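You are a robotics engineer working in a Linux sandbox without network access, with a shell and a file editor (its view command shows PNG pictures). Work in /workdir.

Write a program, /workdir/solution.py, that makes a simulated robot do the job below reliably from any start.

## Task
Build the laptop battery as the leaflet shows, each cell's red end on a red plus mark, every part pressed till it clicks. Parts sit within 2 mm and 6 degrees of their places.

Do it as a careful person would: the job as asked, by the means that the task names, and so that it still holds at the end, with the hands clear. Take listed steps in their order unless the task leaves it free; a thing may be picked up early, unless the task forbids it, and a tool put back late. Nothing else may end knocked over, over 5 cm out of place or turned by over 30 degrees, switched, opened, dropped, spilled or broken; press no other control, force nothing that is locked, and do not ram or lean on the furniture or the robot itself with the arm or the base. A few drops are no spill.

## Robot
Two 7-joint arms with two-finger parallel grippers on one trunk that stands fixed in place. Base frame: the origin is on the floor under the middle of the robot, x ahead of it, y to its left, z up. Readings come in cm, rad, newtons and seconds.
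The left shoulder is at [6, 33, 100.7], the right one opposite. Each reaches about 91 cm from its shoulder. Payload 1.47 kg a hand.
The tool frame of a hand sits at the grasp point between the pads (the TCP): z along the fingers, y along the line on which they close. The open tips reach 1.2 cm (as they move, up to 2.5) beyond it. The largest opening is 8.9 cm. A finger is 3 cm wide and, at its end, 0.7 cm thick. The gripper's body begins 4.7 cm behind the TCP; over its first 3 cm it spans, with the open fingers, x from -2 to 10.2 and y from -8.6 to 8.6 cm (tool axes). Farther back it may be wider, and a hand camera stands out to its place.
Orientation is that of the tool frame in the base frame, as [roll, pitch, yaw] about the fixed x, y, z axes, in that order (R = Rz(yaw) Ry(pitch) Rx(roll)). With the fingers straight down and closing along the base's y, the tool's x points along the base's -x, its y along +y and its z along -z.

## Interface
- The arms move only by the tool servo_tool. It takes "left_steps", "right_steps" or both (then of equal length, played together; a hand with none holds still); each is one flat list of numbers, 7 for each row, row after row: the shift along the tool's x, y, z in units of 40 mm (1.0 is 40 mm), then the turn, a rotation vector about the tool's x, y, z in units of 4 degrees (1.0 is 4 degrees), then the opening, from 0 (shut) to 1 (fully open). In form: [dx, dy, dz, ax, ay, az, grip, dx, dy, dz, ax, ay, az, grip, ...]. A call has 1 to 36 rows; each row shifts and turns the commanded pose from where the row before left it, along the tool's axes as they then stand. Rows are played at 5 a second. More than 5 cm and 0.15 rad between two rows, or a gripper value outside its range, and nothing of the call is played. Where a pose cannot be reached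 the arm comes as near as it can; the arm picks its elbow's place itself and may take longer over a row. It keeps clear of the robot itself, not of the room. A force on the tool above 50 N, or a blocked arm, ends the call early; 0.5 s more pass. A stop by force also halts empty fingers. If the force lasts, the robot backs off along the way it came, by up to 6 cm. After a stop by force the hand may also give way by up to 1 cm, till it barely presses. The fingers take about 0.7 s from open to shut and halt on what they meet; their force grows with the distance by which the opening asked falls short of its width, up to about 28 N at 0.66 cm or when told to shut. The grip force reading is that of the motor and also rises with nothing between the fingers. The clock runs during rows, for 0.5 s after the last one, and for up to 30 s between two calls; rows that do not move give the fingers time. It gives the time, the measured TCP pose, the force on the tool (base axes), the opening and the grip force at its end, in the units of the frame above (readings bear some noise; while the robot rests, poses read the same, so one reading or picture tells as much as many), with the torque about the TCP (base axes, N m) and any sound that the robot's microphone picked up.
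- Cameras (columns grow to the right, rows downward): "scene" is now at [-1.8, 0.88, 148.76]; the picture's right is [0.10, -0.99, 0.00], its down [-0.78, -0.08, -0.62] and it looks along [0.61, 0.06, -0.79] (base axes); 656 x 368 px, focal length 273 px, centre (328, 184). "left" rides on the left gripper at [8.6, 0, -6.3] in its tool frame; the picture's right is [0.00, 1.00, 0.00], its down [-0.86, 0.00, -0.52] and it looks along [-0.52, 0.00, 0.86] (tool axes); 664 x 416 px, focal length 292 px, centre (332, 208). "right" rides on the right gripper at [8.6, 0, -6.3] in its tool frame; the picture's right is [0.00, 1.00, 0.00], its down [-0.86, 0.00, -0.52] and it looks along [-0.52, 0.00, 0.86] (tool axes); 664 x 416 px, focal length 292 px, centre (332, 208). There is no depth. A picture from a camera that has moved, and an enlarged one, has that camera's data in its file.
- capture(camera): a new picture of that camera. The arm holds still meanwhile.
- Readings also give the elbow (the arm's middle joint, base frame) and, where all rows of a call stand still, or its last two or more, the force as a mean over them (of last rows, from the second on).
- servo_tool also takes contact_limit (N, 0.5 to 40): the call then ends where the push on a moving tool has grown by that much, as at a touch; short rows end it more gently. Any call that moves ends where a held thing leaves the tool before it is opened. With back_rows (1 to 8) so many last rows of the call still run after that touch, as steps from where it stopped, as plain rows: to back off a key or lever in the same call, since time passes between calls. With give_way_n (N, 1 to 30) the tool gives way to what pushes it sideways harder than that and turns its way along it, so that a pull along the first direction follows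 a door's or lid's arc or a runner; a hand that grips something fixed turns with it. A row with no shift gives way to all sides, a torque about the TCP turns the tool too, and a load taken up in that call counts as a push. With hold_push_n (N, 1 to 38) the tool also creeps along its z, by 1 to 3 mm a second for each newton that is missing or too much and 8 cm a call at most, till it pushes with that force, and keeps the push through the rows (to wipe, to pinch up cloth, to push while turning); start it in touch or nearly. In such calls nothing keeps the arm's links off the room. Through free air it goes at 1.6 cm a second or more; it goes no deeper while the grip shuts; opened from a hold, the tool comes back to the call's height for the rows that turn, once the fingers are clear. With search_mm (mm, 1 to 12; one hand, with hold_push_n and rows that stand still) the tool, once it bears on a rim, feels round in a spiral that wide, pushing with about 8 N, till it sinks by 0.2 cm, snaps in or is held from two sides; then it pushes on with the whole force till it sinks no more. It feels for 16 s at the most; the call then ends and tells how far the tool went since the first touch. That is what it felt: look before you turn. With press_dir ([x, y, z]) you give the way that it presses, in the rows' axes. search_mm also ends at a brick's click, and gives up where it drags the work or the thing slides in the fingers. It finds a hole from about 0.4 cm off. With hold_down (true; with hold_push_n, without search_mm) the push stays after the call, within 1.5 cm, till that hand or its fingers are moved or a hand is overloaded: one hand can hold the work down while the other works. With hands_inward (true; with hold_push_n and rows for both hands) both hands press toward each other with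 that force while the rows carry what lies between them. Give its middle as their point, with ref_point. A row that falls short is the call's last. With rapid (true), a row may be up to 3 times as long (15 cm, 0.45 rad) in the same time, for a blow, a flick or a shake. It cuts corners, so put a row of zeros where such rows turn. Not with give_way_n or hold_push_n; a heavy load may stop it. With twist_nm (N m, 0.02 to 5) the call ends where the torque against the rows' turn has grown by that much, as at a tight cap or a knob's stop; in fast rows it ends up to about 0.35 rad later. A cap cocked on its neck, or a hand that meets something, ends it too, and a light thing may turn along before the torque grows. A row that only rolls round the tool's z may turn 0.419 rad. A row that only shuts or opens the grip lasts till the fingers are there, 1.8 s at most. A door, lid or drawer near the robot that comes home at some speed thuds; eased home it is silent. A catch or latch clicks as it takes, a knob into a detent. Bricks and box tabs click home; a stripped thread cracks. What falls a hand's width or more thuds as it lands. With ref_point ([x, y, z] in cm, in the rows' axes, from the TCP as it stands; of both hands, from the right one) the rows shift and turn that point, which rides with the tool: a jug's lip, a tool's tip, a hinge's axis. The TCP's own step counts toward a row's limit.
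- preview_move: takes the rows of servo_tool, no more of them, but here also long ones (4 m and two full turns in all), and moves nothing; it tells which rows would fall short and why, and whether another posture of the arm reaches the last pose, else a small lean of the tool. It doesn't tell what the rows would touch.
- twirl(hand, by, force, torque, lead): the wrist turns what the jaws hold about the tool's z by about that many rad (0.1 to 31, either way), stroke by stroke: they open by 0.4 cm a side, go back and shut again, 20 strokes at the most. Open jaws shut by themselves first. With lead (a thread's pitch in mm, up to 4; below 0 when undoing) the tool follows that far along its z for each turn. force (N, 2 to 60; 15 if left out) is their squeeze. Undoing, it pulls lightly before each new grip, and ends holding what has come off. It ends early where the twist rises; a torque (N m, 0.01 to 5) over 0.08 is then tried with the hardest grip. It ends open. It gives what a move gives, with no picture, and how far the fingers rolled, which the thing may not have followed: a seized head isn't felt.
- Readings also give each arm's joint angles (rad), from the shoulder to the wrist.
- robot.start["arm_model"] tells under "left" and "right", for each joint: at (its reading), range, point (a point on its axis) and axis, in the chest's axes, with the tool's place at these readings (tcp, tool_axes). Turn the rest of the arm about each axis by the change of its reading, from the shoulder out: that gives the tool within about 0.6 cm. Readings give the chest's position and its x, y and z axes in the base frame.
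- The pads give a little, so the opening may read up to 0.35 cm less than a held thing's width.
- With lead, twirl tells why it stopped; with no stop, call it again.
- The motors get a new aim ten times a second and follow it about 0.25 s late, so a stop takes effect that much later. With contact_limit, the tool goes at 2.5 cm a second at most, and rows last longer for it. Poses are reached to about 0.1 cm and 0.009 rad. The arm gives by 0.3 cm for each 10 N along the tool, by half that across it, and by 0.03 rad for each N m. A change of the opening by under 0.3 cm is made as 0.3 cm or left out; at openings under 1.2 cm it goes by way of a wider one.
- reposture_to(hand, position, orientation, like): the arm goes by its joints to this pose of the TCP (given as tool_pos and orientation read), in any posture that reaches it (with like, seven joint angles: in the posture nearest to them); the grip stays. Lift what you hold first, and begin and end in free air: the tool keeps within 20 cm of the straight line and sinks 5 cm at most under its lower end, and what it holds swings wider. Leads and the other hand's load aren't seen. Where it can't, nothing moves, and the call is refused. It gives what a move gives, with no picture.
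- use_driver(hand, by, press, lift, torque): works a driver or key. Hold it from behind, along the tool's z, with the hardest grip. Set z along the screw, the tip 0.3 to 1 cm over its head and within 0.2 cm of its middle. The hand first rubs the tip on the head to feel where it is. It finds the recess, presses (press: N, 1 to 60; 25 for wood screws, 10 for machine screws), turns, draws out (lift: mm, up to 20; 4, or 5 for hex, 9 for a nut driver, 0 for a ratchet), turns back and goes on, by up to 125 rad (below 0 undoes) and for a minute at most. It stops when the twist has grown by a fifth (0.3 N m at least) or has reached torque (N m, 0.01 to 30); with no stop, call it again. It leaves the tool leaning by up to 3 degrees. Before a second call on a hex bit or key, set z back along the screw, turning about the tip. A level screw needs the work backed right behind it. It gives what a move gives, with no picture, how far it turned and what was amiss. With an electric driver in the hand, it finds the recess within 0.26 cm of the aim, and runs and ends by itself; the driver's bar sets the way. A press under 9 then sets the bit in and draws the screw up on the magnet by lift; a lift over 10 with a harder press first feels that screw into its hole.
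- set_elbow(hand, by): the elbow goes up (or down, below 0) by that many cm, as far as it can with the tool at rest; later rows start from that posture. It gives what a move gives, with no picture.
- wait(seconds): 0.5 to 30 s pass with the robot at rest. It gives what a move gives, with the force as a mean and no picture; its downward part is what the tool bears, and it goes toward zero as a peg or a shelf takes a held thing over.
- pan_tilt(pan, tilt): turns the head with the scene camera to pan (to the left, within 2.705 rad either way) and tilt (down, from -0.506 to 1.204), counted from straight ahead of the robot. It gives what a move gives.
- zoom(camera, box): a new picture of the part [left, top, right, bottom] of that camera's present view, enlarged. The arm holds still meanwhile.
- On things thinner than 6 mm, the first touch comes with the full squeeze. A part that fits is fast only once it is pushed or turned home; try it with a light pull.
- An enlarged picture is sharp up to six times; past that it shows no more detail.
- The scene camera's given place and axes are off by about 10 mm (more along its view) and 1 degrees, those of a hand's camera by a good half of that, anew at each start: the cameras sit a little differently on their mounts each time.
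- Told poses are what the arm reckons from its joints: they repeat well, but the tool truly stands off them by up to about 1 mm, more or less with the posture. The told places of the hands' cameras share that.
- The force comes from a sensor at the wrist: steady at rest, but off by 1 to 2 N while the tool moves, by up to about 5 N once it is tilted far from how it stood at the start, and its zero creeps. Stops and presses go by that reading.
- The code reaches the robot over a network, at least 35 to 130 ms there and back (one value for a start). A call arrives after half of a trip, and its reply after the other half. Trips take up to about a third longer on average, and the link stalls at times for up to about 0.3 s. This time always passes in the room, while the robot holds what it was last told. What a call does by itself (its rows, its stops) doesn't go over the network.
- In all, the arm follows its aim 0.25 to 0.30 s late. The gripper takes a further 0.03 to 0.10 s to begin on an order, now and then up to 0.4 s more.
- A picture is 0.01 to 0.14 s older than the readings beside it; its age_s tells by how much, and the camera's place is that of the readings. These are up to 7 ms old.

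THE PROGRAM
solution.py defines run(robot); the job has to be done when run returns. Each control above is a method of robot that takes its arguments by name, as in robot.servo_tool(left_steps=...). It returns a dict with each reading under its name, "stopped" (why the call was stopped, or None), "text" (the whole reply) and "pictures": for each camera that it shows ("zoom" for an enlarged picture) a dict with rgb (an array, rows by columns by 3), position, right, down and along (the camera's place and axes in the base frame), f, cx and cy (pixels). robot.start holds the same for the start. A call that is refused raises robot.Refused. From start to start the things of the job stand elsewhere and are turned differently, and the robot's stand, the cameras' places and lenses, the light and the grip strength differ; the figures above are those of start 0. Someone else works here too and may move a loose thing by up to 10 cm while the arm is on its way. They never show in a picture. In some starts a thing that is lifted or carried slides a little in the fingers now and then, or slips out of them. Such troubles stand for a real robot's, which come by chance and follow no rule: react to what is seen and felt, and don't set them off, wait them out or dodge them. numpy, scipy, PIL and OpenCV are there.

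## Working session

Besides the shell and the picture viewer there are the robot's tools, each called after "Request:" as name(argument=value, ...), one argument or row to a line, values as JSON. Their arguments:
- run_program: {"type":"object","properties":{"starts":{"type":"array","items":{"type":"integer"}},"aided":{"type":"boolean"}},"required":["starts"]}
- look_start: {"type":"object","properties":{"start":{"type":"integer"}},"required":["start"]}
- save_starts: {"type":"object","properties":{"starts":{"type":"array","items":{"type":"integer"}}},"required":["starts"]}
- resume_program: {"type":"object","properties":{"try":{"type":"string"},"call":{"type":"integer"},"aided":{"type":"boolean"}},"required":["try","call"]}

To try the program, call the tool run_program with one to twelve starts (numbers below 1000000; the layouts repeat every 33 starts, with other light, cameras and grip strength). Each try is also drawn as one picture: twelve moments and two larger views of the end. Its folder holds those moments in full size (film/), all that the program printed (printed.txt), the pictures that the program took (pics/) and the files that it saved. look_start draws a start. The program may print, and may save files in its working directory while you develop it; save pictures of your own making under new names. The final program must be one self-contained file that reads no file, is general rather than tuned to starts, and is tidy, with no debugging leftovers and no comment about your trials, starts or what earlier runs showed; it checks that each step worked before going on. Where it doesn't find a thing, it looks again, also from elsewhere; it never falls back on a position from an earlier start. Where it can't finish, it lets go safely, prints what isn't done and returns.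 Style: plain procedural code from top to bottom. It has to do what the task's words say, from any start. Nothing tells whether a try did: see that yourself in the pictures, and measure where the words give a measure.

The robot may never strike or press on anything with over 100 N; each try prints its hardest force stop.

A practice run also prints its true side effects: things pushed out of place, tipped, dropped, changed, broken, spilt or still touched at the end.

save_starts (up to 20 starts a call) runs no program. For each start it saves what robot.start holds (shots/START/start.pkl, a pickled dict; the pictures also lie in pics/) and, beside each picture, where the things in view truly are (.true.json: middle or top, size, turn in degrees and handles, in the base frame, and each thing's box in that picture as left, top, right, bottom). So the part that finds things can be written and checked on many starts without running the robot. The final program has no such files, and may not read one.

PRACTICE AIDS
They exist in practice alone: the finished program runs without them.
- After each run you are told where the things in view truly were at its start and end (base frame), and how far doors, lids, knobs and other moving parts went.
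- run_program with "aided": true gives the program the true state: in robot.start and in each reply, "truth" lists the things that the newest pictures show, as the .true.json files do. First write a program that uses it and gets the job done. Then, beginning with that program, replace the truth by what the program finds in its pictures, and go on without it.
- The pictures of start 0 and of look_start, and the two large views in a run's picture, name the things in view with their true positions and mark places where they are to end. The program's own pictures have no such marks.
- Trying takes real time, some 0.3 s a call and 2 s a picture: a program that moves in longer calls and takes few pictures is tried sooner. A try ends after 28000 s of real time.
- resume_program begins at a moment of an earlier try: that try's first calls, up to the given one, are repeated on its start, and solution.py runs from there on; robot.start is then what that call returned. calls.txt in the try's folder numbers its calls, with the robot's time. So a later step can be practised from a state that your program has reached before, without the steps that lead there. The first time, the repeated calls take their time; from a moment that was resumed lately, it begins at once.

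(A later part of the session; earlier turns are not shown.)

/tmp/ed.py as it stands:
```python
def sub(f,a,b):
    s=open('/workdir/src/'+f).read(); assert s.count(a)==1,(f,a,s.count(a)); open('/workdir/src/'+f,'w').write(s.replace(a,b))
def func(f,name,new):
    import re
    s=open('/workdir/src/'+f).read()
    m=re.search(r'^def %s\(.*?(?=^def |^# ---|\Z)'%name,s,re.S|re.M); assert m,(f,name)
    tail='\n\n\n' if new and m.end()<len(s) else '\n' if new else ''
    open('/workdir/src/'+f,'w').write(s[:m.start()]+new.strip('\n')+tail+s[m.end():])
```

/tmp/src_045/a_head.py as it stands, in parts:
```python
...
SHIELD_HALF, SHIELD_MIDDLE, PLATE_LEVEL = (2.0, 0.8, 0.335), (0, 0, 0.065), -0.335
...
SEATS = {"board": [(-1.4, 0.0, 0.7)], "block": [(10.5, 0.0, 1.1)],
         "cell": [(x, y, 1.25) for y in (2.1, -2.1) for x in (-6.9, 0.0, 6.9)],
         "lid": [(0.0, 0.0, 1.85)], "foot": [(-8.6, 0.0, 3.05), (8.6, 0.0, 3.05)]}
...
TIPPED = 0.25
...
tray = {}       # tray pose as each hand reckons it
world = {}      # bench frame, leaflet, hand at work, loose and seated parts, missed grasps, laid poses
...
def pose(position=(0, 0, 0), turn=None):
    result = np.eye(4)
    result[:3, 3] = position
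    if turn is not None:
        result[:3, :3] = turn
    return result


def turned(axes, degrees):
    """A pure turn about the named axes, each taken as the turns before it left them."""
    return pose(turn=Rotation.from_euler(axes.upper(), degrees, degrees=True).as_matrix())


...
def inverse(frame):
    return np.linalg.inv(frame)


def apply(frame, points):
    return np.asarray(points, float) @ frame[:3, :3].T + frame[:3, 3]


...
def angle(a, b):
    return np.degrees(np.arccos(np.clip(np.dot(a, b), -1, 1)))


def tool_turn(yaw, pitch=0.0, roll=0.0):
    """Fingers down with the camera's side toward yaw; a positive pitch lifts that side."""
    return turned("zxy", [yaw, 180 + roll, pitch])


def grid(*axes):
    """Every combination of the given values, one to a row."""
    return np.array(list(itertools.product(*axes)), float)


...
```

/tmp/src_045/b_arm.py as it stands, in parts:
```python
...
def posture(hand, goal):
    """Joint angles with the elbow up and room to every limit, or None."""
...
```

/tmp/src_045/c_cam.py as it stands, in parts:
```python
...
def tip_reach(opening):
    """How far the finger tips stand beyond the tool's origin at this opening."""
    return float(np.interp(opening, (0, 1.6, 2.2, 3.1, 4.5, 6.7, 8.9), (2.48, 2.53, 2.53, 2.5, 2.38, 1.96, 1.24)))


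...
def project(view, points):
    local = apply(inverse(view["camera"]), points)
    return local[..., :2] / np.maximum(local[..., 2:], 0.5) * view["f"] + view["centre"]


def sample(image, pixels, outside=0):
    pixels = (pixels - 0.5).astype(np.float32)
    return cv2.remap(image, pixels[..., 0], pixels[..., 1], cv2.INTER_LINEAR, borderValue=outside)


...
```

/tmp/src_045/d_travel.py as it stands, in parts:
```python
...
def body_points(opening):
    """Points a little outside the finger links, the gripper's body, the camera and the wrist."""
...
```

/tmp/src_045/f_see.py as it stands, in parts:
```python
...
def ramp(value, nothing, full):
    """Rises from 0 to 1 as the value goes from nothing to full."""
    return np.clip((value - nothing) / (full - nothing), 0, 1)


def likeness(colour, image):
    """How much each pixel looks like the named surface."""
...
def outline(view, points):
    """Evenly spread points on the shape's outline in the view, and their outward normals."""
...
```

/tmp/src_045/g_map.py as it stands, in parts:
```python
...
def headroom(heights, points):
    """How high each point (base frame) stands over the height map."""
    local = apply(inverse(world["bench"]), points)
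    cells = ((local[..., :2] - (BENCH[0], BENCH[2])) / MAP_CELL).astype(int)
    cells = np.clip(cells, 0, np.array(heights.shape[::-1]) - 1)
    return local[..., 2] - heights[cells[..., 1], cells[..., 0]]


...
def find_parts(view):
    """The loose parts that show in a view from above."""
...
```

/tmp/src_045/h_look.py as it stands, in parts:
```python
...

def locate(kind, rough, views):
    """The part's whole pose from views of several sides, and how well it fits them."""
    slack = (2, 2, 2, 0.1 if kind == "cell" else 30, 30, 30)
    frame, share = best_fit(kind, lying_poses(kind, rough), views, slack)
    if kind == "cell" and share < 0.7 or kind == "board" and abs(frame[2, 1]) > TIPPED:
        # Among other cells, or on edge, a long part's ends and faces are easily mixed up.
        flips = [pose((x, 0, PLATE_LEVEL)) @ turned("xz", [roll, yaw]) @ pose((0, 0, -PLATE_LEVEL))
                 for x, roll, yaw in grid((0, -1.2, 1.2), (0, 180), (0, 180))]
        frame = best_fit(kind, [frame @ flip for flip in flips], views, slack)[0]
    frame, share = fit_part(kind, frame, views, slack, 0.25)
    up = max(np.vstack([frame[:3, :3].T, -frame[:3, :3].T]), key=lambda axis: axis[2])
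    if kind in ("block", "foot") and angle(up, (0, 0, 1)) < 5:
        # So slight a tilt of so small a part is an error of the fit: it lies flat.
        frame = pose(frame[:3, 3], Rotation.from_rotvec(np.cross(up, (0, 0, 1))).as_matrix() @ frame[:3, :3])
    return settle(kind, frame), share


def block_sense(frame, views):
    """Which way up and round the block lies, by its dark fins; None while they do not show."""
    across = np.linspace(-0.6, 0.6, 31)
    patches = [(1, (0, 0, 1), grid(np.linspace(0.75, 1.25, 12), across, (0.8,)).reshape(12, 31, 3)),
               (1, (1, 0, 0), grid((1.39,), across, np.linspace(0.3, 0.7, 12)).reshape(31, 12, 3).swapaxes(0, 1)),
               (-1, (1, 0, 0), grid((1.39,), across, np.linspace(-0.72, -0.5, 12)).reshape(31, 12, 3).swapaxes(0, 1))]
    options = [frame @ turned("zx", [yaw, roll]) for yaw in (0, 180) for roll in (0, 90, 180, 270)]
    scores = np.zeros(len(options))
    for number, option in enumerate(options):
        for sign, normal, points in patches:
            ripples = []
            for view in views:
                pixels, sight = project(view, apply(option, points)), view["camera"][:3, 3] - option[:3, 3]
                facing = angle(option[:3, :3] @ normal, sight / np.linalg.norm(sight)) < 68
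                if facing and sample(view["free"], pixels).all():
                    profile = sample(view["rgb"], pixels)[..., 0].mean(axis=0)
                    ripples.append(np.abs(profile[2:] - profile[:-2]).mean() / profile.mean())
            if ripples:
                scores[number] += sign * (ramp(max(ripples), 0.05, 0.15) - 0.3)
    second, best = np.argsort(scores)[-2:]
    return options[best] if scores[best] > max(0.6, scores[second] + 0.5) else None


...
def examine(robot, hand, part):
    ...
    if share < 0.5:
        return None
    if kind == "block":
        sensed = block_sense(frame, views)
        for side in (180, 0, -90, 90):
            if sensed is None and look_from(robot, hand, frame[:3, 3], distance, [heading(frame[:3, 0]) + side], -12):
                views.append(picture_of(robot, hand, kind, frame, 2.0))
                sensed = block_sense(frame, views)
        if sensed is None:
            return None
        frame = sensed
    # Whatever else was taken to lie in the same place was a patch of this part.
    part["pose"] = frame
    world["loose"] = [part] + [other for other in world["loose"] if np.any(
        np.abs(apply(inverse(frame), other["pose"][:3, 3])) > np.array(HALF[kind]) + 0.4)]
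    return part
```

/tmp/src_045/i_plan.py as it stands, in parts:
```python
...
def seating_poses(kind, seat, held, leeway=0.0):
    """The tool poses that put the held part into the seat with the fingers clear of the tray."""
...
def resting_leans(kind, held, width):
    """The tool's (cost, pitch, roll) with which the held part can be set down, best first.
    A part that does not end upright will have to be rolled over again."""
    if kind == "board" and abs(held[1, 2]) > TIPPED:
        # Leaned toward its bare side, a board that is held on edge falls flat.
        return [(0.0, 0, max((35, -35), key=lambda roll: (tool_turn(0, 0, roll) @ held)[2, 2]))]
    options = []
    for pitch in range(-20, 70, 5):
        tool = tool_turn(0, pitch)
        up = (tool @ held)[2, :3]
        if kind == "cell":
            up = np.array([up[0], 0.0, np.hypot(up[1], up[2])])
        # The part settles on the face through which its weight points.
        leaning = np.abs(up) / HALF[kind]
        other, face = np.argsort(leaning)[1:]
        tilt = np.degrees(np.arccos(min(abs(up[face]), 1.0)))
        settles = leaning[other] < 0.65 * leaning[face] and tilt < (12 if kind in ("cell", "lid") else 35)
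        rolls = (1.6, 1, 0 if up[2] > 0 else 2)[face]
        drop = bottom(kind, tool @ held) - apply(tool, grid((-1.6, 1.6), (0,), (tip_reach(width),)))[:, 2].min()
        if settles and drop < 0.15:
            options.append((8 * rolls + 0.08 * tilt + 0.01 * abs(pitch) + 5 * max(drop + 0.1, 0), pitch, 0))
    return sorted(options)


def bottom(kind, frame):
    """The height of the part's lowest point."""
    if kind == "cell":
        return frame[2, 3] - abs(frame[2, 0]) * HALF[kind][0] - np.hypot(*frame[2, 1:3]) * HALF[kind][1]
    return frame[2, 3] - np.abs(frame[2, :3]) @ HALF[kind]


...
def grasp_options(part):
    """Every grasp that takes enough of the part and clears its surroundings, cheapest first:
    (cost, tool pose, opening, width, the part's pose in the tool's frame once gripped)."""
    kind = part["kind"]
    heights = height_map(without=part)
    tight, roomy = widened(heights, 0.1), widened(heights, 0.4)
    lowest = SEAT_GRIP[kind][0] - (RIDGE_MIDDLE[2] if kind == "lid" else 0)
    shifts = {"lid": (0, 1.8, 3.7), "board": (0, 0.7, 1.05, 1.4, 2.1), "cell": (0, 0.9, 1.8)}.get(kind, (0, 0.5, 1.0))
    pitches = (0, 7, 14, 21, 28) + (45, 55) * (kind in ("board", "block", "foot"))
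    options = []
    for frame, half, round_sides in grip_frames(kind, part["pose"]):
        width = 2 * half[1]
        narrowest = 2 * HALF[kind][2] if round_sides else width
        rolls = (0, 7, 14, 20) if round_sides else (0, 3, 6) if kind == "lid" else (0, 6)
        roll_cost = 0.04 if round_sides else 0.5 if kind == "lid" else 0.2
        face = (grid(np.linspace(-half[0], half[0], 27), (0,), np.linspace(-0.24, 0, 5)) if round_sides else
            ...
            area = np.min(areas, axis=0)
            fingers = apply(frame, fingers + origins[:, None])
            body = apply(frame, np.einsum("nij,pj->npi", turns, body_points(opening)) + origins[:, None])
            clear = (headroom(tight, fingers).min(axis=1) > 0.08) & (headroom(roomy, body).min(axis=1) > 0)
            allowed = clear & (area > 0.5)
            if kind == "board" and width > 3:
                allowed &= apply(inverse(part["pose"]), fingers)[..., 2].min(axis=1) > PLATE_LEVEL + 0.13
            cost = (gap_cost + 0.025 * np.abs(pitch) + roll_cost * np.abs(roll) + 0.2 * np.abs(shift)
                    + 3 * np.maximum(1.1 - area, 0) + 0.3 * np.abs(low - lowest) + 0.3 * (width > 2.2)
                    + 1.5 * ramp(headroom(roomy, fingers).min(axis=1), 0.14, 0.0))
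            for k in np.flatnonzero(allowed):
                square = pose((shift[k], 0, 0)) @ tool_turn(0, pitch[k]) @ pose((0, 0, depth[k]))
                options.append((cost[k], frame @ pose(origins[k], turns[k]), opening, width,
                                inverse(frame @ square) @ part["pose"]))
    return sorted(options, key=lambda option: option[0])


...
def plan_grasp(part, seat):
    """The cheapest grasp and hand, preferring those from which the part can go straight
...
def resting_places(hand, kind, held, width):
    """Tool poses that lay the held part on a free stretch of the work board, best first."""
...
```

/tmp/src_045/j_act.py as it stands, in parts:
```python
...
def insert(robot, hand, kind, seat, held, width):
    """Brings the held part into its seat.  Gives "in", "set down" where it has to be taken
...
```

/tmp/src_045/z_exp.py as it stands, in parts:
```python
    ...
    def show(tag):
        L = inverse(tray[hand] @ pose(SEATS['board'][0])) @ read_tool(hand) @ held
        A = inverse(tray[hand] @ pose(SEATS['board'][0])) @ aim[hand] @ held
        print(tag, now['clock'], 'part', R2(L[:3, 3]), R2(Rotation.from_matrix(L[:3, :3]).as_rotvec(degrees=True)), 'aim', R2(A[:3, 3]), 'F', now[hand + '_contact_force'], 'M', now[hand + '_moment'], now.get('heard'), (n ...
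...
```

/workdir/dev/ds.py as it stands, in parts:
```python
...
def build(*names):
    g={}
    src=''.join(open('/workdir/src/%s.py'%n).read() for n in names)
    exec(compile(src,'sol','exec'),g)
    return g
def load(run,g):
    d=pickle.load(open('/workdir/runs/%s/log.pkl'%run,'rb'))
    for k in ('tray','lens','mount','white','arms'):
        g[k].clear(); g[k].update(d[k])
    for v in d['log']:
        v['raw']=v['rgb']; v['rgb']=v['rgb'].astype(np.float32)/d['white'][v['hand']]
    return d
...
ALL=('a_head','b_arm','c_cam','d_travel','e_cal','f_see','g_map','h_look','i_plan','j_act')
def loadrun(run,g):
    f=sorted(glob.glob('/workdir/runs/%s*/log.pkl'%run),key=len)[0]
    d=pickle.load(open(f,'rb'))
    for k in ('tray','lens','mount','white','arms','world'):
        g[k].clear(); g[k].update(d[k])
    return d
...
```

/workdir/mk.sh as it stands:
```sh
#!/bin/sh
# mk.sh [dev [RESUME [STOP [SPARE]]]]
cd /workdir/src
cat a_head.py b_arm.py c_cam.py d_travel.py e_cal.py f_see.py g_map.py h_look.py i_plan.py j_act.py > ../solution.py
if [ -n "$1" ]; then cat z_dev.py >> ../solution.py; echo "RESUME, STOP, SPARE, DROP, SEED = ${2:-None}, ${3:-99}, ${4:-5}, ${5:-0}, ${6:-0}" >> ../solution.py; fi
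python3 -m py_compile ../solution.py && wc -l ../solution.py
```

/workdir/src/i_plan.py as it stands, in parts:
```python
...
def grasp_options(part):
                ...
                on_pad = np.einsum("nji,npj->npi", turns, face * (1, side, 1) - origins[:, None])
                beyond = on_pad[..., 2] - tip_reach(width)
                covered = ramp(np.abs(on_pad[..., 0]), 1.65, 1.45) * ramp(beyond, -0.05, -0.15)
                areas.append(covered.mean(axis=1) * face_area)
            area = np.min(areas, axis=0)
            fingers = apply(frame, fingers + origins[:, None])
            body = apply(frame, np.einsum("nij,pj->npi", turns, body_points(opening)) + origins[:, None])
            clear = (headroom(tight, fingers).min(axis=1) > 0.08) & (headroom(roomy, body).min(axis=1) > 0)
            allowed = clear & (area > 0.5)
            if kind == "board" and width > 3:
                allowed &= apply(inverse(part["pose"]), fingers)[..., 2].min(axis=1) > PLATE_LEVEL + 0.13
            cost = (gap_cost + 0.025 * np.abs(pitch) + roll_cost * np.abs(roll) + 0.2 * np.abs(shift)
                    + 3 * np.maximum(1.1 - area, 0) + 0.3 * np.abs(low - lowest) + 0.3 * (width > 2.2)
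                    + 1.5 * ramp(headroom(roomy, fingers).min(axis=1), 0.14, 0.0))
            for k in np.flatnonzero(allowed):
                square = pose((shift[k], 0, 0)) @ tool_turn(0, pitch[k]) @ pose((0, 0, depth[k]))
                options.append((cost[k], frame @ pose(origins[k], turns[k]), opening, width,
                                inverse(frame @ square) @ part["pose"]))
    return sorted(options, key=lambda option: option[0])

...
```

View /workdir/pics/m82.png

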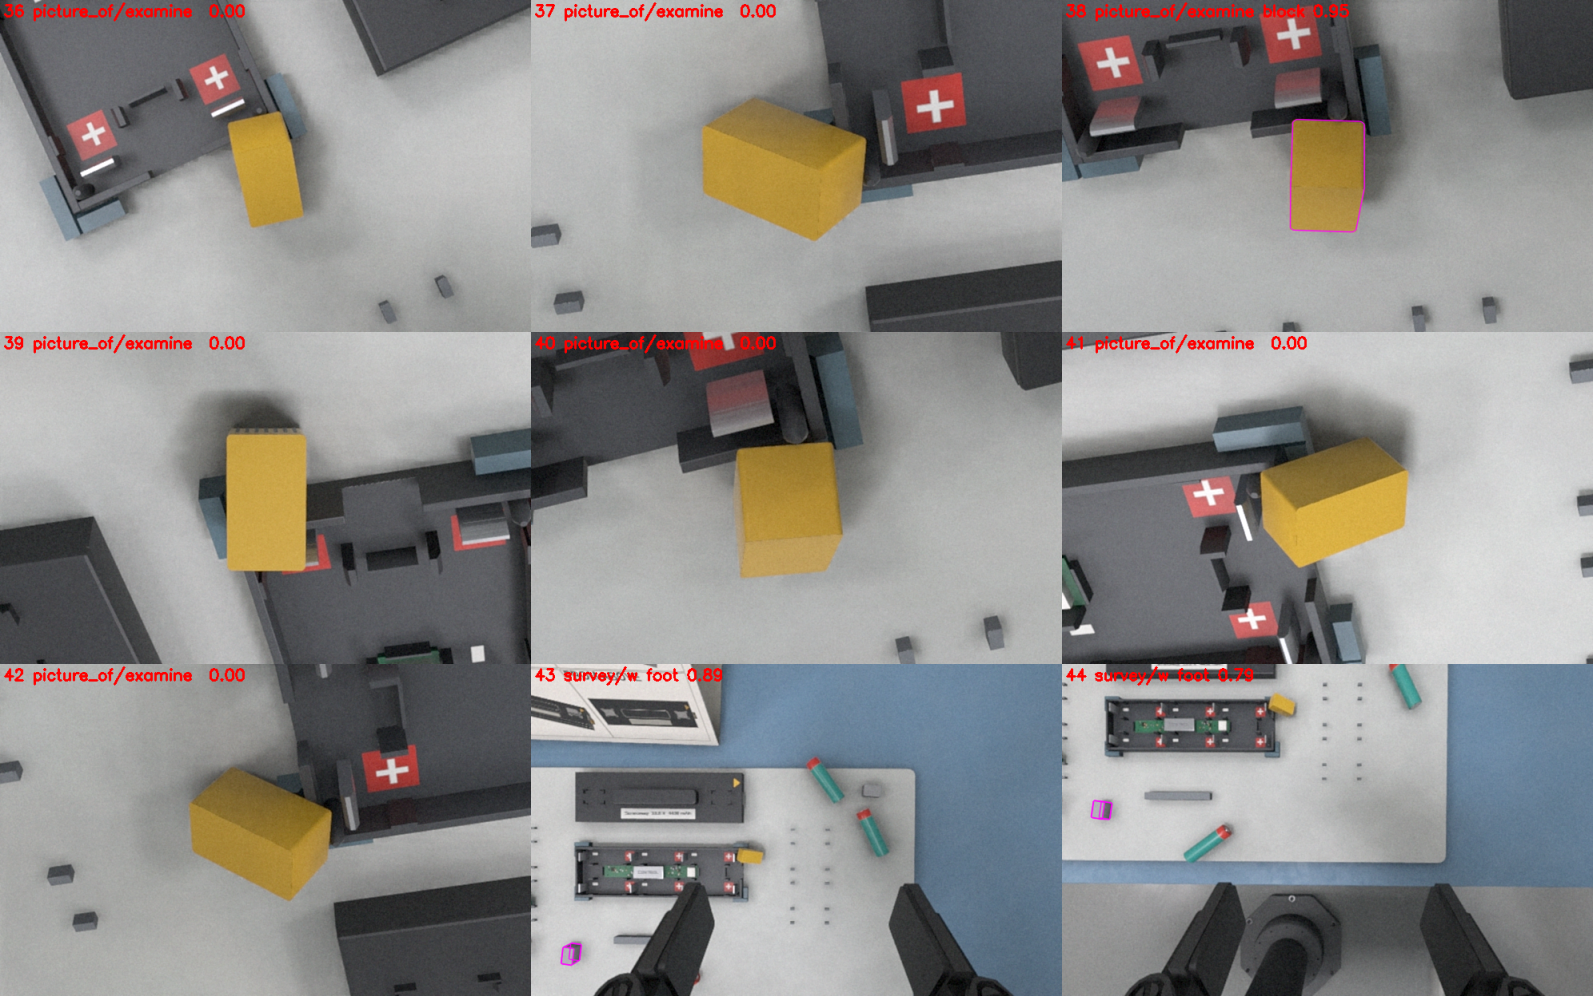

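View /workdir/pics/m85.png

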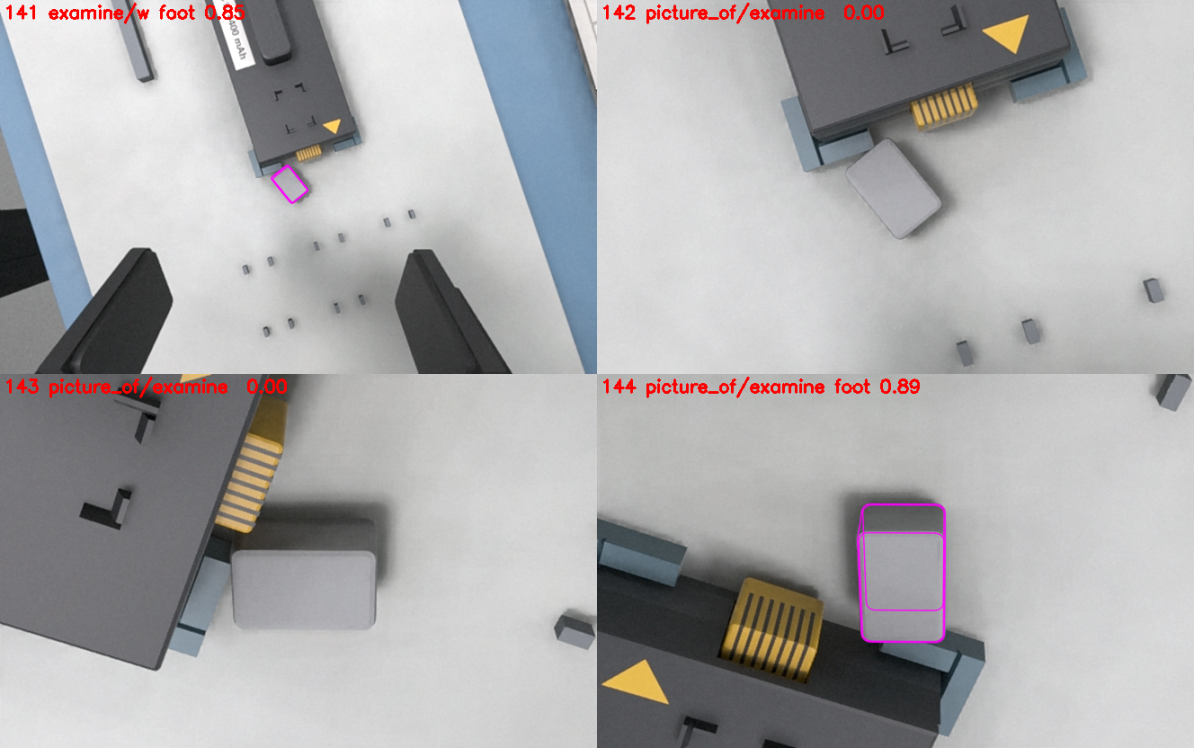

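View /workdir/pics/m84.png

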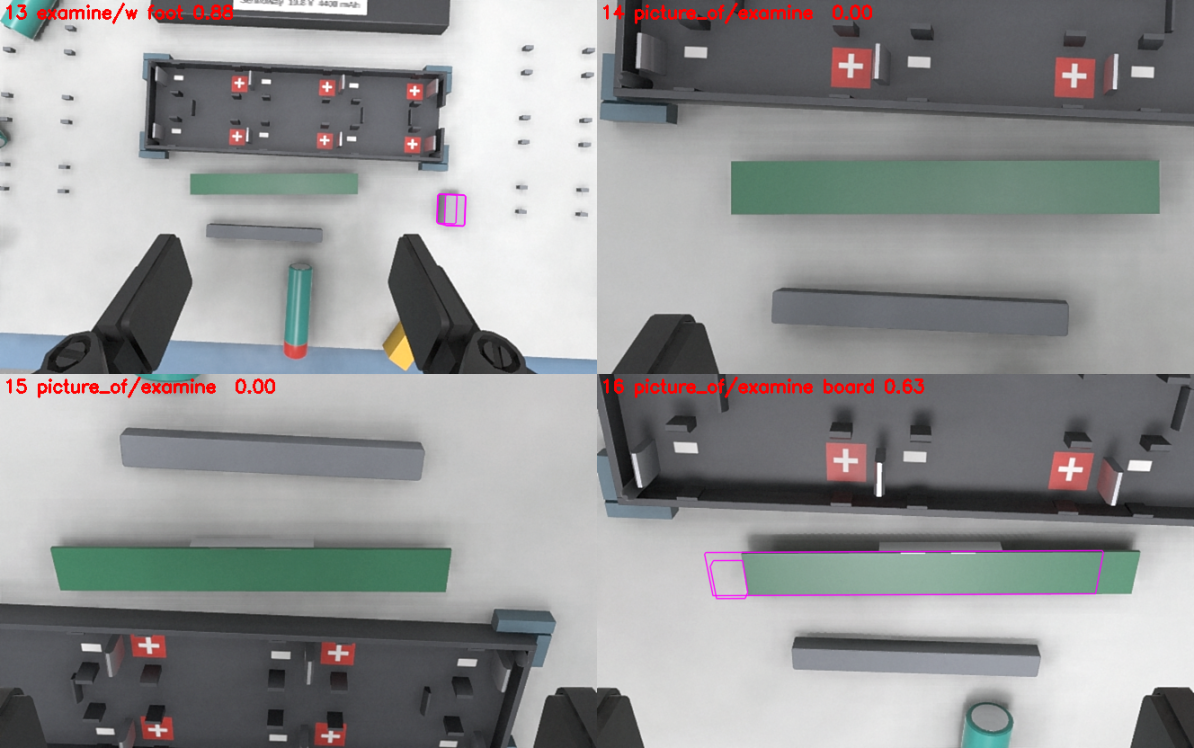

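```bash
cd /tmp && cat > /tmp/e5.py <<'EOF'
from ed import *
sub('i_plan.py','''.get(kind, (0, 0.5, 1.0))''','''.get(kind, (0, 0.5, 1, 1.7))''')
sub('i_plan.py','''    options = []
    for pitch in range(-20, 70, 5):''','''    swung = tool_turn(0, -55)
    if kind == "board" and held[2, 2] > 0 and (swung @ held)[2, 2] > 0.3:
        # Stood on its end and swung past upright, a board that lay on its face topples onto its back.
        return [(0.0, -55, 0)] if bottom(kind, swung @ held) < apply(swung, body_points(width))[:, 2].min() else []
    options = []
    for pitch in range(-20, 70, 5):''')
sub('h_look.py','''def locate(kind, rough, views):''','''def shows_back(frame, view):
    """Whether the board shows its bare back where the shield should be."""
    middle = apply(frame, grid((-0.6, 0, 0.6), (-0.3, 0, 0.3), (PLATE_LEVEL,)))
    return likeness("green", sample(view["rgb"], project(view, middle)[None])).mean() > 0.5


def locate(kind, rough, views):''')
sub('h_look.py','''    if kind == "cell" and share < 0.7 or kind == "board" and abs(frame[2, 1]) > TIPPED:
        # Among other cells, or on edge, a long part's ends and faces are easily mixed up.''','''    toppled = kind == "board" and (abs(frame[2, 1]) > TIPPED or shows_back(frame, views[0]))
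    if toppled or kind == "cell" and share < 0.7:
        # Toppled, or among other cells, a long part's ends and faces are easily mixed up.''')
func('h_look.py','block_sense','''
def block_poses(frame):
    """The poses in which the block has the same outline."""
    return [frame @ turned("zx", [yaw, roll]) for yaw in (0, 180) for roll in (0, 90, 180, 270)]


def block_sense(frame, views):
    """Which way up and round the block lies, by its dark fins; None while they do not show."""
    across = np.linspace(-0.6, 0.6, 31)
    patches = [(1, (0, 0, 1), grid(np.linspace(0.75, 1.25, 12), across, (0.8,)).reshape(12, 31, 3)),
               (1, (1, 0, 0), grid((1.39,), across, np.linspace(0.3, 0.7, 12)).reshape(31, 12, 3).swapaxes(0, 1)),
               (-1, (1, 0, 0), grid((1.39,), across, np.linspace(-0.72, -0.5, 12)).reshape(31, 12, 3).swapaxes(0, 1))]
    options = block_poses(frame)
    scores = np.zeros(len(options))
    for number, option in enumerate(options):
        for sign, normal, points in patches:
            ripples = []
            for view in views:
                pixels, sight = project(view, apply(option, points)), view["camera"][:3, 3] - option[:3, 3]
                facing = angle(option[:3, :3] @ normal, sight / np.linalg.norm(sight)) < 68
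                if facing and sample(view["free"], pixels).all():
                    profile = sample(view["rgb"], pixels)[..., 0].mean(axis=0)
                    ripples.append(np.abs(profile[2:] - profile[:-2]).mean() / profile.mean())
            if ripples:
                scores[number] += sign * (ramp(max(ripples), 0.05, 0.15) - 0.3)
    second, best = np.argsort(scores)[-2:]
    return options[best] if scores[best] > max(0.6, scores[second] + 0.5) else None
''')
sub('h_look.py','''        if sensed is None:
            return None
        frame = sensed
''','''        # Fins that show from no side face downward.
        frame = min(block_poses(frame), key=lambda option: option[2, 0] + option[2, 2]) if sensed is None else sensed
''')
EOF
python3 /tmp/e5.py; cd /workdir; cat > /tmp/t15.py <<'EOF'
import sys,time,pickle,glob; sys.path.insert(0,'/workdir/dev')
from ds import *
def plan(kind,f,seat):
    part={'kind':kind,'pose':f}; rest=[p for p in world['loose'] if p['kind']!=kind]; world['loose']=rest+[part]
    t=time.time(); r=plan_grasp(part,seat)
    if r is None: print('   NONE'); return
    hand,tool,opening,width,held=r
    print('  ',hand,'w %.2f o %.2f'%(width,opening),'lean %.0f'%angle(-tool[:3,2],(0,0,1)),'tip in part',np.round(apply(inverse(held),(0,0,tip_reach(width))),2),np.round(resting_leans(kind,held,width)[:3],1).tolist(),len(seating_poses(kind,tray[hand],held,0.3)),'%.1fs'%(time.time()-t))
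    world['loose']=rest
    for tl in resting_places(hand,kind,held,width):
        print('    place',np.round((inverse(world['bench'])@tl@held)[:3,3],1),'lean %.0f'%angle(-tl[:3,2],(0,0,1)),'up',np.round((tl@held)[2,:3],2),'j',np.round(posture(hand,tl),2)); break
for name,kind,snap,top,vs in (('045_start84','board',0,13,(14,15,16)),('045_start84','board',0,19,(20,21,22)),('045_start85','foot',10,141,(142,143,144)),('045_start82','block',1,35,(36,37,38))):
    g=build(*ALL); d=loadrun(name,g); globals().update(g)
    world.update(pickle.load(open(sorted(glob.glob('/workdir/runs/%s*/snap%d.pkl'%(name,snap)))[0],'rb'))['world'])
    world['missed']=[]; world['laid']=[]
    P=[p for p in find_parts(view(d,g,top)) if p['kind']==kind]
    p=P[0] if P else {'pose':d['views'][vs[-1]]['guess']}
    V=[view(d,g,n) for n in vs]
    t=time.time(); f,s=locate(kind,p['pose'],V); t=time.time()-t
    if kind=='block': f=min(block_poses(f), key=lambda option: option[2, 0] + option[2, 2])
    T=[t for t in d['views'][vs[-1]]['truth'] if t['name'].split()[-1]==kind and 'work' not in t['name']]
    print(name,len(P),np.round((inverse(world['bench'])@f)[:3],2).tolist(),round(s,2),'%.1fs'%t,'ERR',[np.round(f[:3,3]-t['centre'],2) for t in T], [t['tilt'] for t in T])
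    plan(kind,f,SEATS[kind][-1])
EOF
python3 /tmp/t15.py
```

```text
045_start84 1 [[1.0, 0.05, 0.0, -1.47], [0.05, -1.0, 0.0, -5.57], [0.0, -0.0, -1.0, 0.31]] 0.7 5.1s ERR [array([ 0.12,  0.05, -0.12])] [180]
   left w 1.60 o 2.20 lean 0 tip in part [-1.4  0.  -0.1] [[16.0, 0.0, 0.0], [16.4, -5.0, 0.0], [16.4, 5.0, 0.0]] 0 2.2s
    place [ 12.  -12.    0.4] lean 0 up [ 0. -0. -1.] j [ 0.89  0.48  0.    1.98 -0.    0.68  2.46]
045_start84 1 [[1.0, -0.0, -0.0, 12.35], [-0.0, -1.0, -0.0, -11.97], [-0.0, 0.0, -1.0, 0.41]] 0.71 4.9s ERR [array([ 0.01,  0.04, -0.02])] [180]
   left w 1.60 o 2.80 lean 0 tip in part [-0.   -0.    0.25] [[16.0, 0.0, 0.0], [16.4, -5.0, 0.0], [16.4, 5.0, 0.0]] 0 3.1s
    place [ 12.  -12.    0.4] lean 0 up [ 0. -0. -1.] j [ 0.91  0.52  0.    1.93 -0.    0.69  2.48]
045_start85 1 [[0.93, -0.36, -0.0, 13.15], [0.36, 0.93, 0.0, -1.87], [0.0, -0.0, 1.0, 0.56]] 0.88 4.5s ERR [array([ -1.94, -21.79,  -2.52]), array([ 0.06,  0.01, -0.02])] [0, 0]
   left w 1.60 o 2.80 lean 0 tip in part [ 1.7 -0.  -0.3] [[0.0, 0.0, 0.0], [0.4, -5.0, 0.0], [0.6, 5.0, 0.0]] 0 1.0s
    place [ 7.5 -8.   0.5] lean 0 up [-0. -0.  1.] j [ 0.63  0.58  0.    1.82 -0.    0.74  0.63]
045_start82 1 [[0.81, -0.2, -0.56, 12.4], [-0.17, -0.98, 0.11, 2.41], [-0.57, 0.01, -0.82, 1.47]] 0.95 3.6s ERR [array([ 0.02, -0.06, -0.06])] [145]
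   right w 2.80 o 4.00 lean 35 tip in part [-0.    0.5  -0.14] [[10.6, 65.0, 0.0], [11.0, 60.0, 0.0], [16.0, 0.0, 0.0]] 0 3.2s
    place [ -6.  -14.    1.1] lean 65 up [-0.    0.91 -0.42] j [ 0.98  0.66  0.    2.   -1.89  0.92  2.64]
```

```bash
cd /workdir; cat > /tmp/t16.py <<'EOF'
import sys,time,pickle,glob; sys.path.insert(0,'/workdir/dev')
from ds import *
g={}
src=''.join(open('/workdir/src/%s.py'%n).read() for n in ALL)
src=src.replace("            allowed = clear & (area > 0.5)\n","            allowed = clear & (area > 0.5)\n            for P in (45,55):\n                m=(pitch==P)&(roll==0)&(shift==0); print(P,width,gap,np.round(np.c_[low,area,headroom(tight, fingers).min(axis=1),headroom(roomy, body).min(axis=1)][m],2).tolist())\n")
exec(compile(src,'s','exec'),g); d=loadrun('045_start84',g); globals().update(g)
world.update(pickle.load(open('/workdir/runs/045_start84/snap0.pkl','rb'))['world'])
world['loose']=[]
part={'kind':'board','pose':world['bench']@pose((12,-14,0.4))@turned('x',180)}
grasp_options(part)
EOF
python3 /tmp/t16.py
```

```text
45 1.6 0.6 [[-1.0, 1.38, -0.6, 1.75], [-0.7, 0.92, -0.3, 2.05], [-0.45, 0.54, -0.05, 2.3], [-0.25, 0.3, 0.15, 2.5], [-0.1, 0.17, 0.3, 2.65], [0.1, 0.05, 0.5, 2.85]]
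55 1.6 0.6 [[-1.0, 1.46, -0.6, 1.21], [-0.7, 0.97, -0.3, 1.51], [-0.45, 0.56, -0.05, 1.76], [-0.25, 0.31, 0.15, 1.96], [-0.1, 0.17, 0.3, 2.11], [0.1, 0.04, 0.5, 2.31]]
45 1.6 0.3 [[-1.0, 1.38, -0.6, 1.73], [-0.7, 0.92, -0.3, 2.03], [-0.45, 0.54, -0.05, 2.28], [-0.25, 0.3, 0.15, 2.48], [-0.1, 0.17, 0.3, 2.63], [0.1, 0.05, 0.5, 2.83]]
55 1.6 0.3 [[-1.0, 1.46, -0.6, 1.19], [-0.7, 0.97, -0.3, 1.49], [-0.45, 0.56, -0.05, 1.74], [-0.25, 0.31, 0.15, 1.94], [-0.1, 0.17, 0.3, 2.09], [0.1, 0.04, 0.5, 2.29]]
45 1.6 0.6 [[-1.0, 1.38, -0.6, 1.75], [-0.7, 0.92, -0.3, 2.05], [-0.45, 0.54, -0.05, 2.3], [-0.25, 0.3, 0.15, 2.5], [-0.1, 0.17, 0.3, 2.65], [0.1, 0.05, 0.5, 2.85]]
55 1.6 0.6 [[-1.0, 1.46, -0.6, 1.21], [-0.7, 0.97, -0.3, 1.51], [-0.45, 0.56, -0.05, 1.76], [-0.25, 0.31, 0.15, 1.96], [-0.1, 0.17, 0.3, 2.11], [0.1, 0.04, 0.5, 2.31]]
45 1.6 0.3 [[-1.0, 1.38, -0.6, 1.73], [-0.7, 0.92, -0.3, 2.03], [-0.45, 0.54, -0.05, 2.28], [-0.25, 0.3, 0.15, 2.48], [-0.1, 0.17, 0.3, 2.63], [0.1, 0.05, 0.5, 2.83]]
55 1.6 0.3 [[-1.0, 1.46, -0.6, 1.19], [-0.7, 0.97, -0.3, 1.49], [-0.45, 0.56, -0.05, 1.74], [-0.25, 0.31, 0.15, 1.94], [-0.1, 0.17, 0.3, 2.09], [0.1, 0.04, 0.5, 2.29]]
45 4.0 0.6 [[-1.0, 0.29, -0.66, 1.78], [-0.7, 0.02, -0.36, 2.08], [-0.45, 0.0, -0.11, 2.33], [-0.25, 0.0, 0.09, 2.53], [-0.1, 0.0, 0.24, 2.68], [0.1, 0.0, 0.44, 2.88]]
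55 4.0 0.6 [[-1.0, 0.07, -0.66, 1.22], [-0.7, 0.0, -0.36, 1.52], [-0.45, 0.0, -0.11, 1.77], [-0.25, 0.0, 0.09, 1.97], [-0.1, 0.0, 0.24, 2.12], [0.1, 0.0, 0.44, 2.32]]
45 4.0 0.3 [[-1.0, 0.29, -0.66, 1.7], [-0.7, 0.02, -0.36, 2.0], [-0.45, 0.0, -0.11, 2.25], [-0.25, 0.0, 0.09, 2.45], [-0.1, 0.0, 0.24, 2.6], [0.1, 0.0, 0.44, 2.8]]
55 4.0 0.3 [[-1.0, 0.07, -0.66, 1.16], [-0.7, 0.0, -0.36, 1.46], [-0.45, 0.0, -0.11, 1.71], [-0.25, 0.0, 0.09, 1.91], [-0.1, 0.0, 0.24, 2.06], [0.1, 0.0, 0.44, 2.26]]
45 4.0 0.6 [[-1.0, 0.29, -0.66, 1.78], [-0.7, 0.02, -0.36, 2.08], [-0.45, 0.0, -0.11, 2.33], [-0.25, 0.0, 0.09, 3.33], [-0.1, 0.0, 0.24, 3.48], [0.1, 0.0, 0.44, 3.68]]
55 4.0 0.6 [[-1.0, 0.07, -0.66, 1.22], [-0.7, 0.0, -0.36, 2.32], [-0.45, 0.0, -0.11, 2.57], [-0.25, 0.0, 0.09, 2.77], [-0.1, 0.0, 0.24, 2.92], [0.1, 0.0, 0.44, 3.12]]
45 4.0 0.3 [[-1.0, 0.29, -0.66, 1.7], [-0.7, 0.02, -0.36, 2.0], [-0.45, 0.0, -0.11, 2.25], [-0.25, 0.0, 0.09, 3.25], [-0.1, 0.0, 0.24, 3.4], [0.1, 0.0, 0.44, 3.6]]
55 4.0 0.3 [[-1.0, 0.07, -0.66, 1.16], [-0.7, 0.0, -0.36, 2.26], [-0.45, 0.0, -0.11, 2.51], [-0.25, 0.0, 0.09, 2.71], [-0.1, 0.0, 0.24, 2.86], [0.1, 0.0, 0.44, 3.06]]
```

```bash
cd /tmp && cat > /tmp/e6.py <<'EOF'
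from ed import *
sub('i_plan.py','''allowed = clear & (area > 0.5)''','''allowed = clear & (area > 0.28)''')
sub('i_plan.py','''                    + 3 * np.maximum(1.1 - area, 0) + 0.3 * np.abs(low - lowest) + 0.3 * (width > 2.2)
                    + 1.5 * ramp(''','''                    + 3 * np.maximum(1.1 - area, 0) + 8 * (area < 0.5) + 0.3 * np.abs(low - lowest)
                    + 0.3 * (width > 2.2) + 1.5 * ramp(''')
EOF
python3 /tmp/e6.py; cd /workdir; python3 /tmp/t15.py; for r in 82:373 84:166 85:1404; do s=${r%%:*}; t=${r##*:}; echo $s; awk -v t=$t '$2>=t-1 && $2<=t+3 {print NR": "substr($0,1,110)}' runs/045_start$s/calls.txt; done
```

```text
045_start84 1 [[1.0, 0.05, 0.0, -1.47], [0.05, -1.0, 0.0, -5.57], [0.0, -0.0, -1.0, 0.31]] 0.7 3.0s ERR [array([ 0.12,  0.05, -0.12])] [180]
   left w 1.60 o 2.20 lean 0 tip in part [-1.4  0.  -0.1] [[16.0, 0.0, 0.0], [16.4, -5.0, 0.0], [16.4, 5.0, 0.0]] 0 2.0s
    place [ 12.  -12.    0.4] lean 0 up [ 0. -0. -1.] j [ 0.89  0.48  0.    1.98 -0.    0.68  2.46]
045_start84 1 [[1.0, -0.0, -0.0, 12.35], [-0.0, -1.0, -0.0, -11.97], [-0.0, 0.0, -1.0, 0.41]] 0.71 4.2s ERR [array([ 0.01,  0.04, -0.02])] [180]
   left w 1.60 o 2.80 lean 55 tip in part [-1.51 -0.   -1.06] [[0.0, -55.0, 0.0]] 0 3.8s
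    place [ 7.5 -9.   6.2] lean 55 up [-0.94  0.    0.34] j [ 1.13  0.27  0.    2.33 -1.57  0.83 -0.69]
045_start85 1 [[0.93, -0.36, -0.0, 13.15], [0.36, 0.93, 0.0, -1.87], [0.0, -0.0, 1.0, 0.56]] 0.88 7.6s ERR [array([ -1.94, -21.79,  -2.52]), array([ 0.06,  0.01, -0.02])] [0, 0]
   left w 1.60 o 2.80 lean 0 tip in part [ 1.7 -0.  -0.3] [[0.0, 0.0, 0.0], [0.4, -5.0, 0.0], [0.6, 5.0, 0.0]] 0 1.5s
    place [ 7.5 -8.   0.5] lean 0 up [-0. -0.  1.] j [ 0.63  0.58  0.    1.82 -0.    0.74  0.63]
045_start82 1 [[0.81, -0.2, -0.56, 12.4], [-0.17, -0.98, 0.11, 2.41], [-0.57, 0.01, -0.82, 1.47]] 0.95 3.7s ERR [array([ 0.02, -0.06, -0.06])] [145]
   right w 2.80 o 4.00 lean 35 tip in part [-0.    0.5  -0.14] [[10.6, 65.0, 0.0], [11.0, 60.0, 0.0], [16.0, 0.0, 0.0]] 0 3.6s
    place [ -6.  -14.    1.1] lean 65 up [-0.    0.91 -0.42] j [ 0.98  0.66  0.    2.   -1.89  0.92  2.64]
82
249: 249 372.6 s servo_tool
250: 250 374.0 s servo_tool
84
100: 100 165.6 s servo_tool
101: 101 167.1 s servo_tool
85
898: 898 1403.7 s servo_tool
899: 899 1405.7 s servo_tool
```

```bash
cd /workdir; ./mk.sh dev "[('045_start84',0,101),('045_start82',1,250),('045_start85',10,899)]" 1 8
```

```text
1698 ../solution.py
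```

Request:
resume_program(
  try="045_start84",
  call=101,
  aided=true,
)

```text
start 84: the program ran to its end; ended at 380 s after 121 calls; force stops 0; side effects: none; picture: runs/046_start84/film.png
truly, at the start (base frame, cm): control board middle [42.0, 4.0, 75.9], turned -90.0 degrees; yellow contact block middle [34.1, -7.1, 75.6], turned -33.0 degrees; battery cell middle [39.2, 28.7, 75.7], turned 117.0 degrees; battery cell middle [40.2, -25.7, 75.7], turned -17.0 degrees; battery cell middle [59.6, 22.2, 75.7], turned -28.0 degrees; battery cell middle [65.1, -17.9, 75.7], turned 110.0 degrees; battery cell middle [50.5, 27.1, 75.7], turned 41.0 degrees; battery cell middle [36.4, 1.0, 75.7], turned 179.0 degrees; battery lid middle [61.7, 2.0, 75.9], turned -90.0 degrees; grey battery foot middle [56.6, 33.3, 75.3], turned 30.0 degrees; grey battery foot middle [44.5, -10.4, 75.3], turned 1.0 degrees; battery shell middle [51.5, 2.0, 75.6], turned -90.0 degrees; battery work board middle [49.5, 2.0, 74.7], turned -90.0 degrees; battery leaflet middle [81.8, -4.7, 87.3], turned -90.0 degrees
truly, at the end (base frame, cm): control board middle [51.5, 3.4, 75.5], turned -90.0 degrees; yellow contact block middle [34.1, -7.1, 75.6], turned -33.0 degrees; battery cell middle [39.1, 28.6, 75.7], turned 117.0 degrees; battery cell middle [40.2, -25.6, 75.7], turned -17.0 degrees; battery cell middle [59.5, 22.1, 75.7], turned -28.0 degrees; battery cell middle [65.2, -17.9, 75.7], turned 110.0 degrees; battery cell middle [50.4, 27.2, 75.7], turned 41.0 degrees; battery cell middle [36.4, 1.1, 75.7], turned 179.0 degrees; battery lid middle [61.7, 2.0, 75.9], turned -90.0 degrees; grey battery foot middle [56.6, 33.3, 75.3], turned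 30.0 degrees; grey battery foot middle [44.5, -10.4, 75.3], turned 1.0 degrees; battery work board middle [49.5, 2.0, 74.7], turned -90.0 degrees; battery shell middle [51.5, 2.0, 75.6], turned -90.0 degrees
resume ('045_start84', 0, 101) 167.1 167.1
Not done: block, cell, cell, cell, cell, cell, cell, lid, foot, foot
```

```bash
cd /workdir; for r in runs/046_*; do echo $r; cut -c1-160 $r/say.txt | grep -v repost; done
```

```text
runs/046_start84
[ 167] == step 0 board call 101
[ 182] examine left board [45.9, 3.5, 75.1] v4 ERR [0.11, 0.06, -0.09] yaw -0 tilt 180/179 sh 0.71
[ 182]  plan left w1.6 gap0.3 lean1 roll-1 tip[1.05, 0.0, -0.1]
[ 199]  pick ok sh 0.71 shift [0.02, -0.06, -0.0] open 1.59 None
[ 223]   feel True over seat [-0.03, -0.02, 0.58] [0.5, 0.1, 0.4]
[ 226]  insert SET DOWN
[ 248] examine right board [39.4, -10.0, 75.2] v9 ERR [0.02, -0.03, -0.04] yaw -0 tilt 180/179 sh 0.67
[ 248]  plan right w1.6 gap0.6 lean55 roll1 tip[-1.51, -0.0, -1.06]
[ 270]  pick ok sh 0.71 shift [-0.0, -0.03, -0.0] open 1.59 None
[ 291]   feel True over seat [0.08, 0.03, 0.7] [0.0, 0.4, 2.1]
[ 294]  insert SET DOWN
[ 311] examine right board [46.0, -5.6, 76.1] v14 ERR [-0.02, -0.05, -0.04] yaw -0 tilt 8/8 sh 0.75
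[ 311]  plan right w1.6 gap0.6 lean8 roll0 tip[1.4, -0.0, -0.1]
[ 328]  pick ok sh 0.74 shift [-0.01, -0.01, -0.0] open 1.59 None
[ 338]  held v15 [0.04, -0.01, 0.03] [0.1, -0.1, -0.1] sh 0.86/0.87 ERR [-0.02, -0.05, 0.0] yaw -0 tilt 1/0 off [-0.02, 0.02, 0.03]
[ 344]   feel True over seat [-0.03, 0.03, 0.19] [-0.5, 0.2, 0.8]
[ 347]  insert in
[ 354]   feel True over seat [0.03, 0.03, 0.1] [0.0, 0.6, 0.5]
[ 363]   press clicked [[-3.0, -2.0, 14.0], [-2.0, -2.0, 15.0], [-3.0, -3.0, 17.0]]
[ 376]  check v17 True [-0.04, 0.03, 0.0] [1.5, 0.2, -0.0] sh 0.71 ERR [0.02, 0.03, -0.03] yaw -0 tilt 0/2
```

Request:
resume_program(
  try="045_start82",
  call=250,
  aided=true,
)

```text
start 82: the program ran to its end; ended at 645 s after 172 calls; force stops 0; side effects: none; picture: runs/047_start82/film.png
truly, at the start (base frame, cm): control board middle [57.0, 4.0, 75.9], turned -90.0 degrees; yellow contact block middle [63.4, -26.0, 75.6], turned 136.0 degrees; battery cell middle [74.4, 34.7, 75.7], turned 165.0 degrees; battery cell middle [79.1, -20.5, 75.7], turned 36.0 degrees; battery cell middle [54.0, 22.9, 75.7], turned -32.0 degrees; battery cell middle [72.1, -26.8, 75.7], turned 26.0 degrees; battery cell middle [64.1, 22.6, 75.7], turned 38.0 degrees; battery cell middle [50.5, -0.4, 75.7], turned -53.0 degrees; battery lid middle [76.7, 2.0, 75.9], turned -90.0 degrees; grey battery foot middle [55.0, 14.5, 75.3], turned -7.0 degrees; grey battery foot middle [77.8, -26.8, 75.3], turned 86.0 degrees; battery work board middle [64.5, 2.0, 74.7], turned -90.0 degrees; battery shell middle [66.5, 2.0, 75.6], turned -90.0 degrees
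truly, at the end (base frame, cm): control board middle [66.5, 3.5, 75.5], turned -90.0 degrees; yellow contact block middle [66.6, -8.4, 75.9], turned -91.0 degrees; battery cell middle [74.4, 34.7, 75.7], turned 165.0 degrees; battery cell middle [79.1, -20.5, 75.7], turned 36.0 degrees; battery cell middle [54.0, 22.9, 75.7], turned -32.0 degrees; battery cell middle [72.2, -26.8, 75.7], turned 26.0 degrees; battery cell middle [64.1, 22.6, 75.7], turned 38.0 degrees; battery cell middle [50.5, -0.4, 75.7], turned -53.0 degrees; battery lid middle [76.7, 2.0, 75.9], turned -90.0 degrees; grey battery foot middle [55.0, 14.5, 75.3], turned -7.0 degrees
resume ('045_start82', 1, 250) 374.0 374.0
Not done: cell, cell, cell, cell, cell, cell, lid, foot, foot
```

```bash
cd /workdir; for r in runs/047_*; do echo $r; cut -c1-160 $r/say.txt | grep -v repost; done; echo; grep -h "FAILED\|SILENT\|STOPPED\|NONE\|NO PLAN\|HEARD\|REFUSED\|check.*False" runs/045_start{78,79,80,81,83,99,100,101,102}/say.txt | cut -c1-130 | head -70
```

```text
runs/047_start82
[ 374] == step 1 block call 250
[ 380] examine right block [63.4, -26.0, 75.6] v1 FAILED sh 0.87
[ 402] SURVEY False ce ce fo li ce ce ce ce bl fo 
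[ 438] examine right block [68.9, -10.5, 76.2] v13 ERR [0.02, -0.06, -0.09] yaw 0 tilt 145/145 sh 0.93
[ 438]  plan right w2.8 gap0.6 lean35 roll34 tip[0.0, 0.5, -0.14]
[ 456]  pick ok sh 0.95 shift [0.04, 0.03, 0.0] open 2.79 None
[ 484]   feel True over seat [-0.01, 0.02, 0.59] [1.1, -1.4, 0.7]
[ 487]  insert SET DOWN
[ 505] examine right block [52.0, 7.9, 75.6] v18 ERR [-0.01, -0.14, -0.01] yaw 0 tilt 90/90 sh 0.92
[ 505]  plan right w2.8 gap0.6 lean7 roll0 tip[-0.0, -0.21, 0.97]
[ 522]  pick ok sh 0.98 shift [0.02, 0.0, 0.0] open 2.79 None
[ 546]   feel True over seat [0.05, -0.04, 0.67] [2.3, -1.9, -0.2]
[ 549]  insert SET DOWN
[ 560] examine right block [52.6, -7.5, 75.5] v23 ERR [0.06, -0.05, -0.06] yaw 1 tilt 0/5 sh 0.87
[ 560]  plan right w1.6 gap0.6 lean5 roll-5 tip[-0.0, 0.0, 0.35]
[ 578]  pick ok sh 0.90 shift [-0.03, -0.03, 0.0] open 1.6 None
[ 604]  held v24 [0.04, -0.07, 0.08] [-0.0, 0.2, -0.2] sh 0.97/0.97 ERR [-0.06, -0.19, -0.05] yaw 0 tilt 3/0 off [0.0, -0.09, 0.02]
[ 609]   feel True over seat [0.01, 0.08, 0.2] [0.1, 0.8, 0.8]
[ 614]  insert in
[ 621]   feel True over seat [0.05, 0.05, 0.13] [0.4, -0.2, 0.5]
[ 630]   press clicked [[-2.0, -1.0, 14.0], [-3.0, -1.0, 17.0], [-4.0, -1.0, 17.0]]
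[ 642]  check v26 True [-0.08, 0.04, -0.02] [-1.4, 0.3, -0.4] sh 0.89 ERR [-0.05, -0.08, -0.05] yaw 1 tilt 0/1

[ 811]    STOPPED stopped in row 3 (right hand): the held thing left the tool; the commanded pose is now the measured one
[ 908]  pick FAILED sh 0.00 shift [0.0, 0.0, 0.0] open 2.96 None
[ 913] examine right cell [75.2, -22.5, 75.7] v89 FAILED sh 0.59
[ 972]    STOPPED stopped in row 1 (right hand): the held thing left the tool; the commanded pose is now the measured one
[1328]    STOPPED stopped in row 4 (left hand): the held thing left the tool; the commanded pose is now the measured one
[ 646]   press SILENT [[-2.0, -3.0, 34.0], [-3.0, -3.0, 36.0], [-2.0, -2.0, 36.0]]
[ 677]    STOPPED stopped in row 5 (right hand): the held thing left the tool; the commanded pose is now the measured one
[ 921]  pick FAILED sh 0.85 shift [-0.01, -0.07, -0.0] open 3.0 None
[ 927] examine left cell [35.7, 8.5, 75.8] v92 FAILED sh 0.80
[1582]   press SILENT [[-4.0, -2.0, 33.0], [-4.0, -3.0, 35.0], [-5.0, -3.0, 37.0]]
[1335]   press SILENT [[-3.0, -1.0, 34.0], [-4.0, -2.0, 36.0], [-5.0, -2.0, 37.0]]
[ 394]    STOPPED stopped in row 1 (right hand): the held thing left the tool; the commanded pose is now the measured one
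[ 499]    STOPPED stopped in row 1 (left hand): the held thing left the tool; the commanded pose is now the measured one
[1176]  pick FAILED sh 0.00 shift [0.0, 0.0, 0.0] open 3.04 None
[1184] examine right cell [47.3, -2.8, 75.7] v114 FAILED sh 0.75
[ 832]    STOPPED stopped in row 6 (right hand): the held thing left the tool; the commanded pose is now the measured one
[1051]  pick FAILED sh 0.56 shift [-0.12, -0.02, -0.01] open 7.7 None
[1389]    STOPPED stopped in row 10 (left hand): the held thing left the tool; the commanded pose is now the measured one
```

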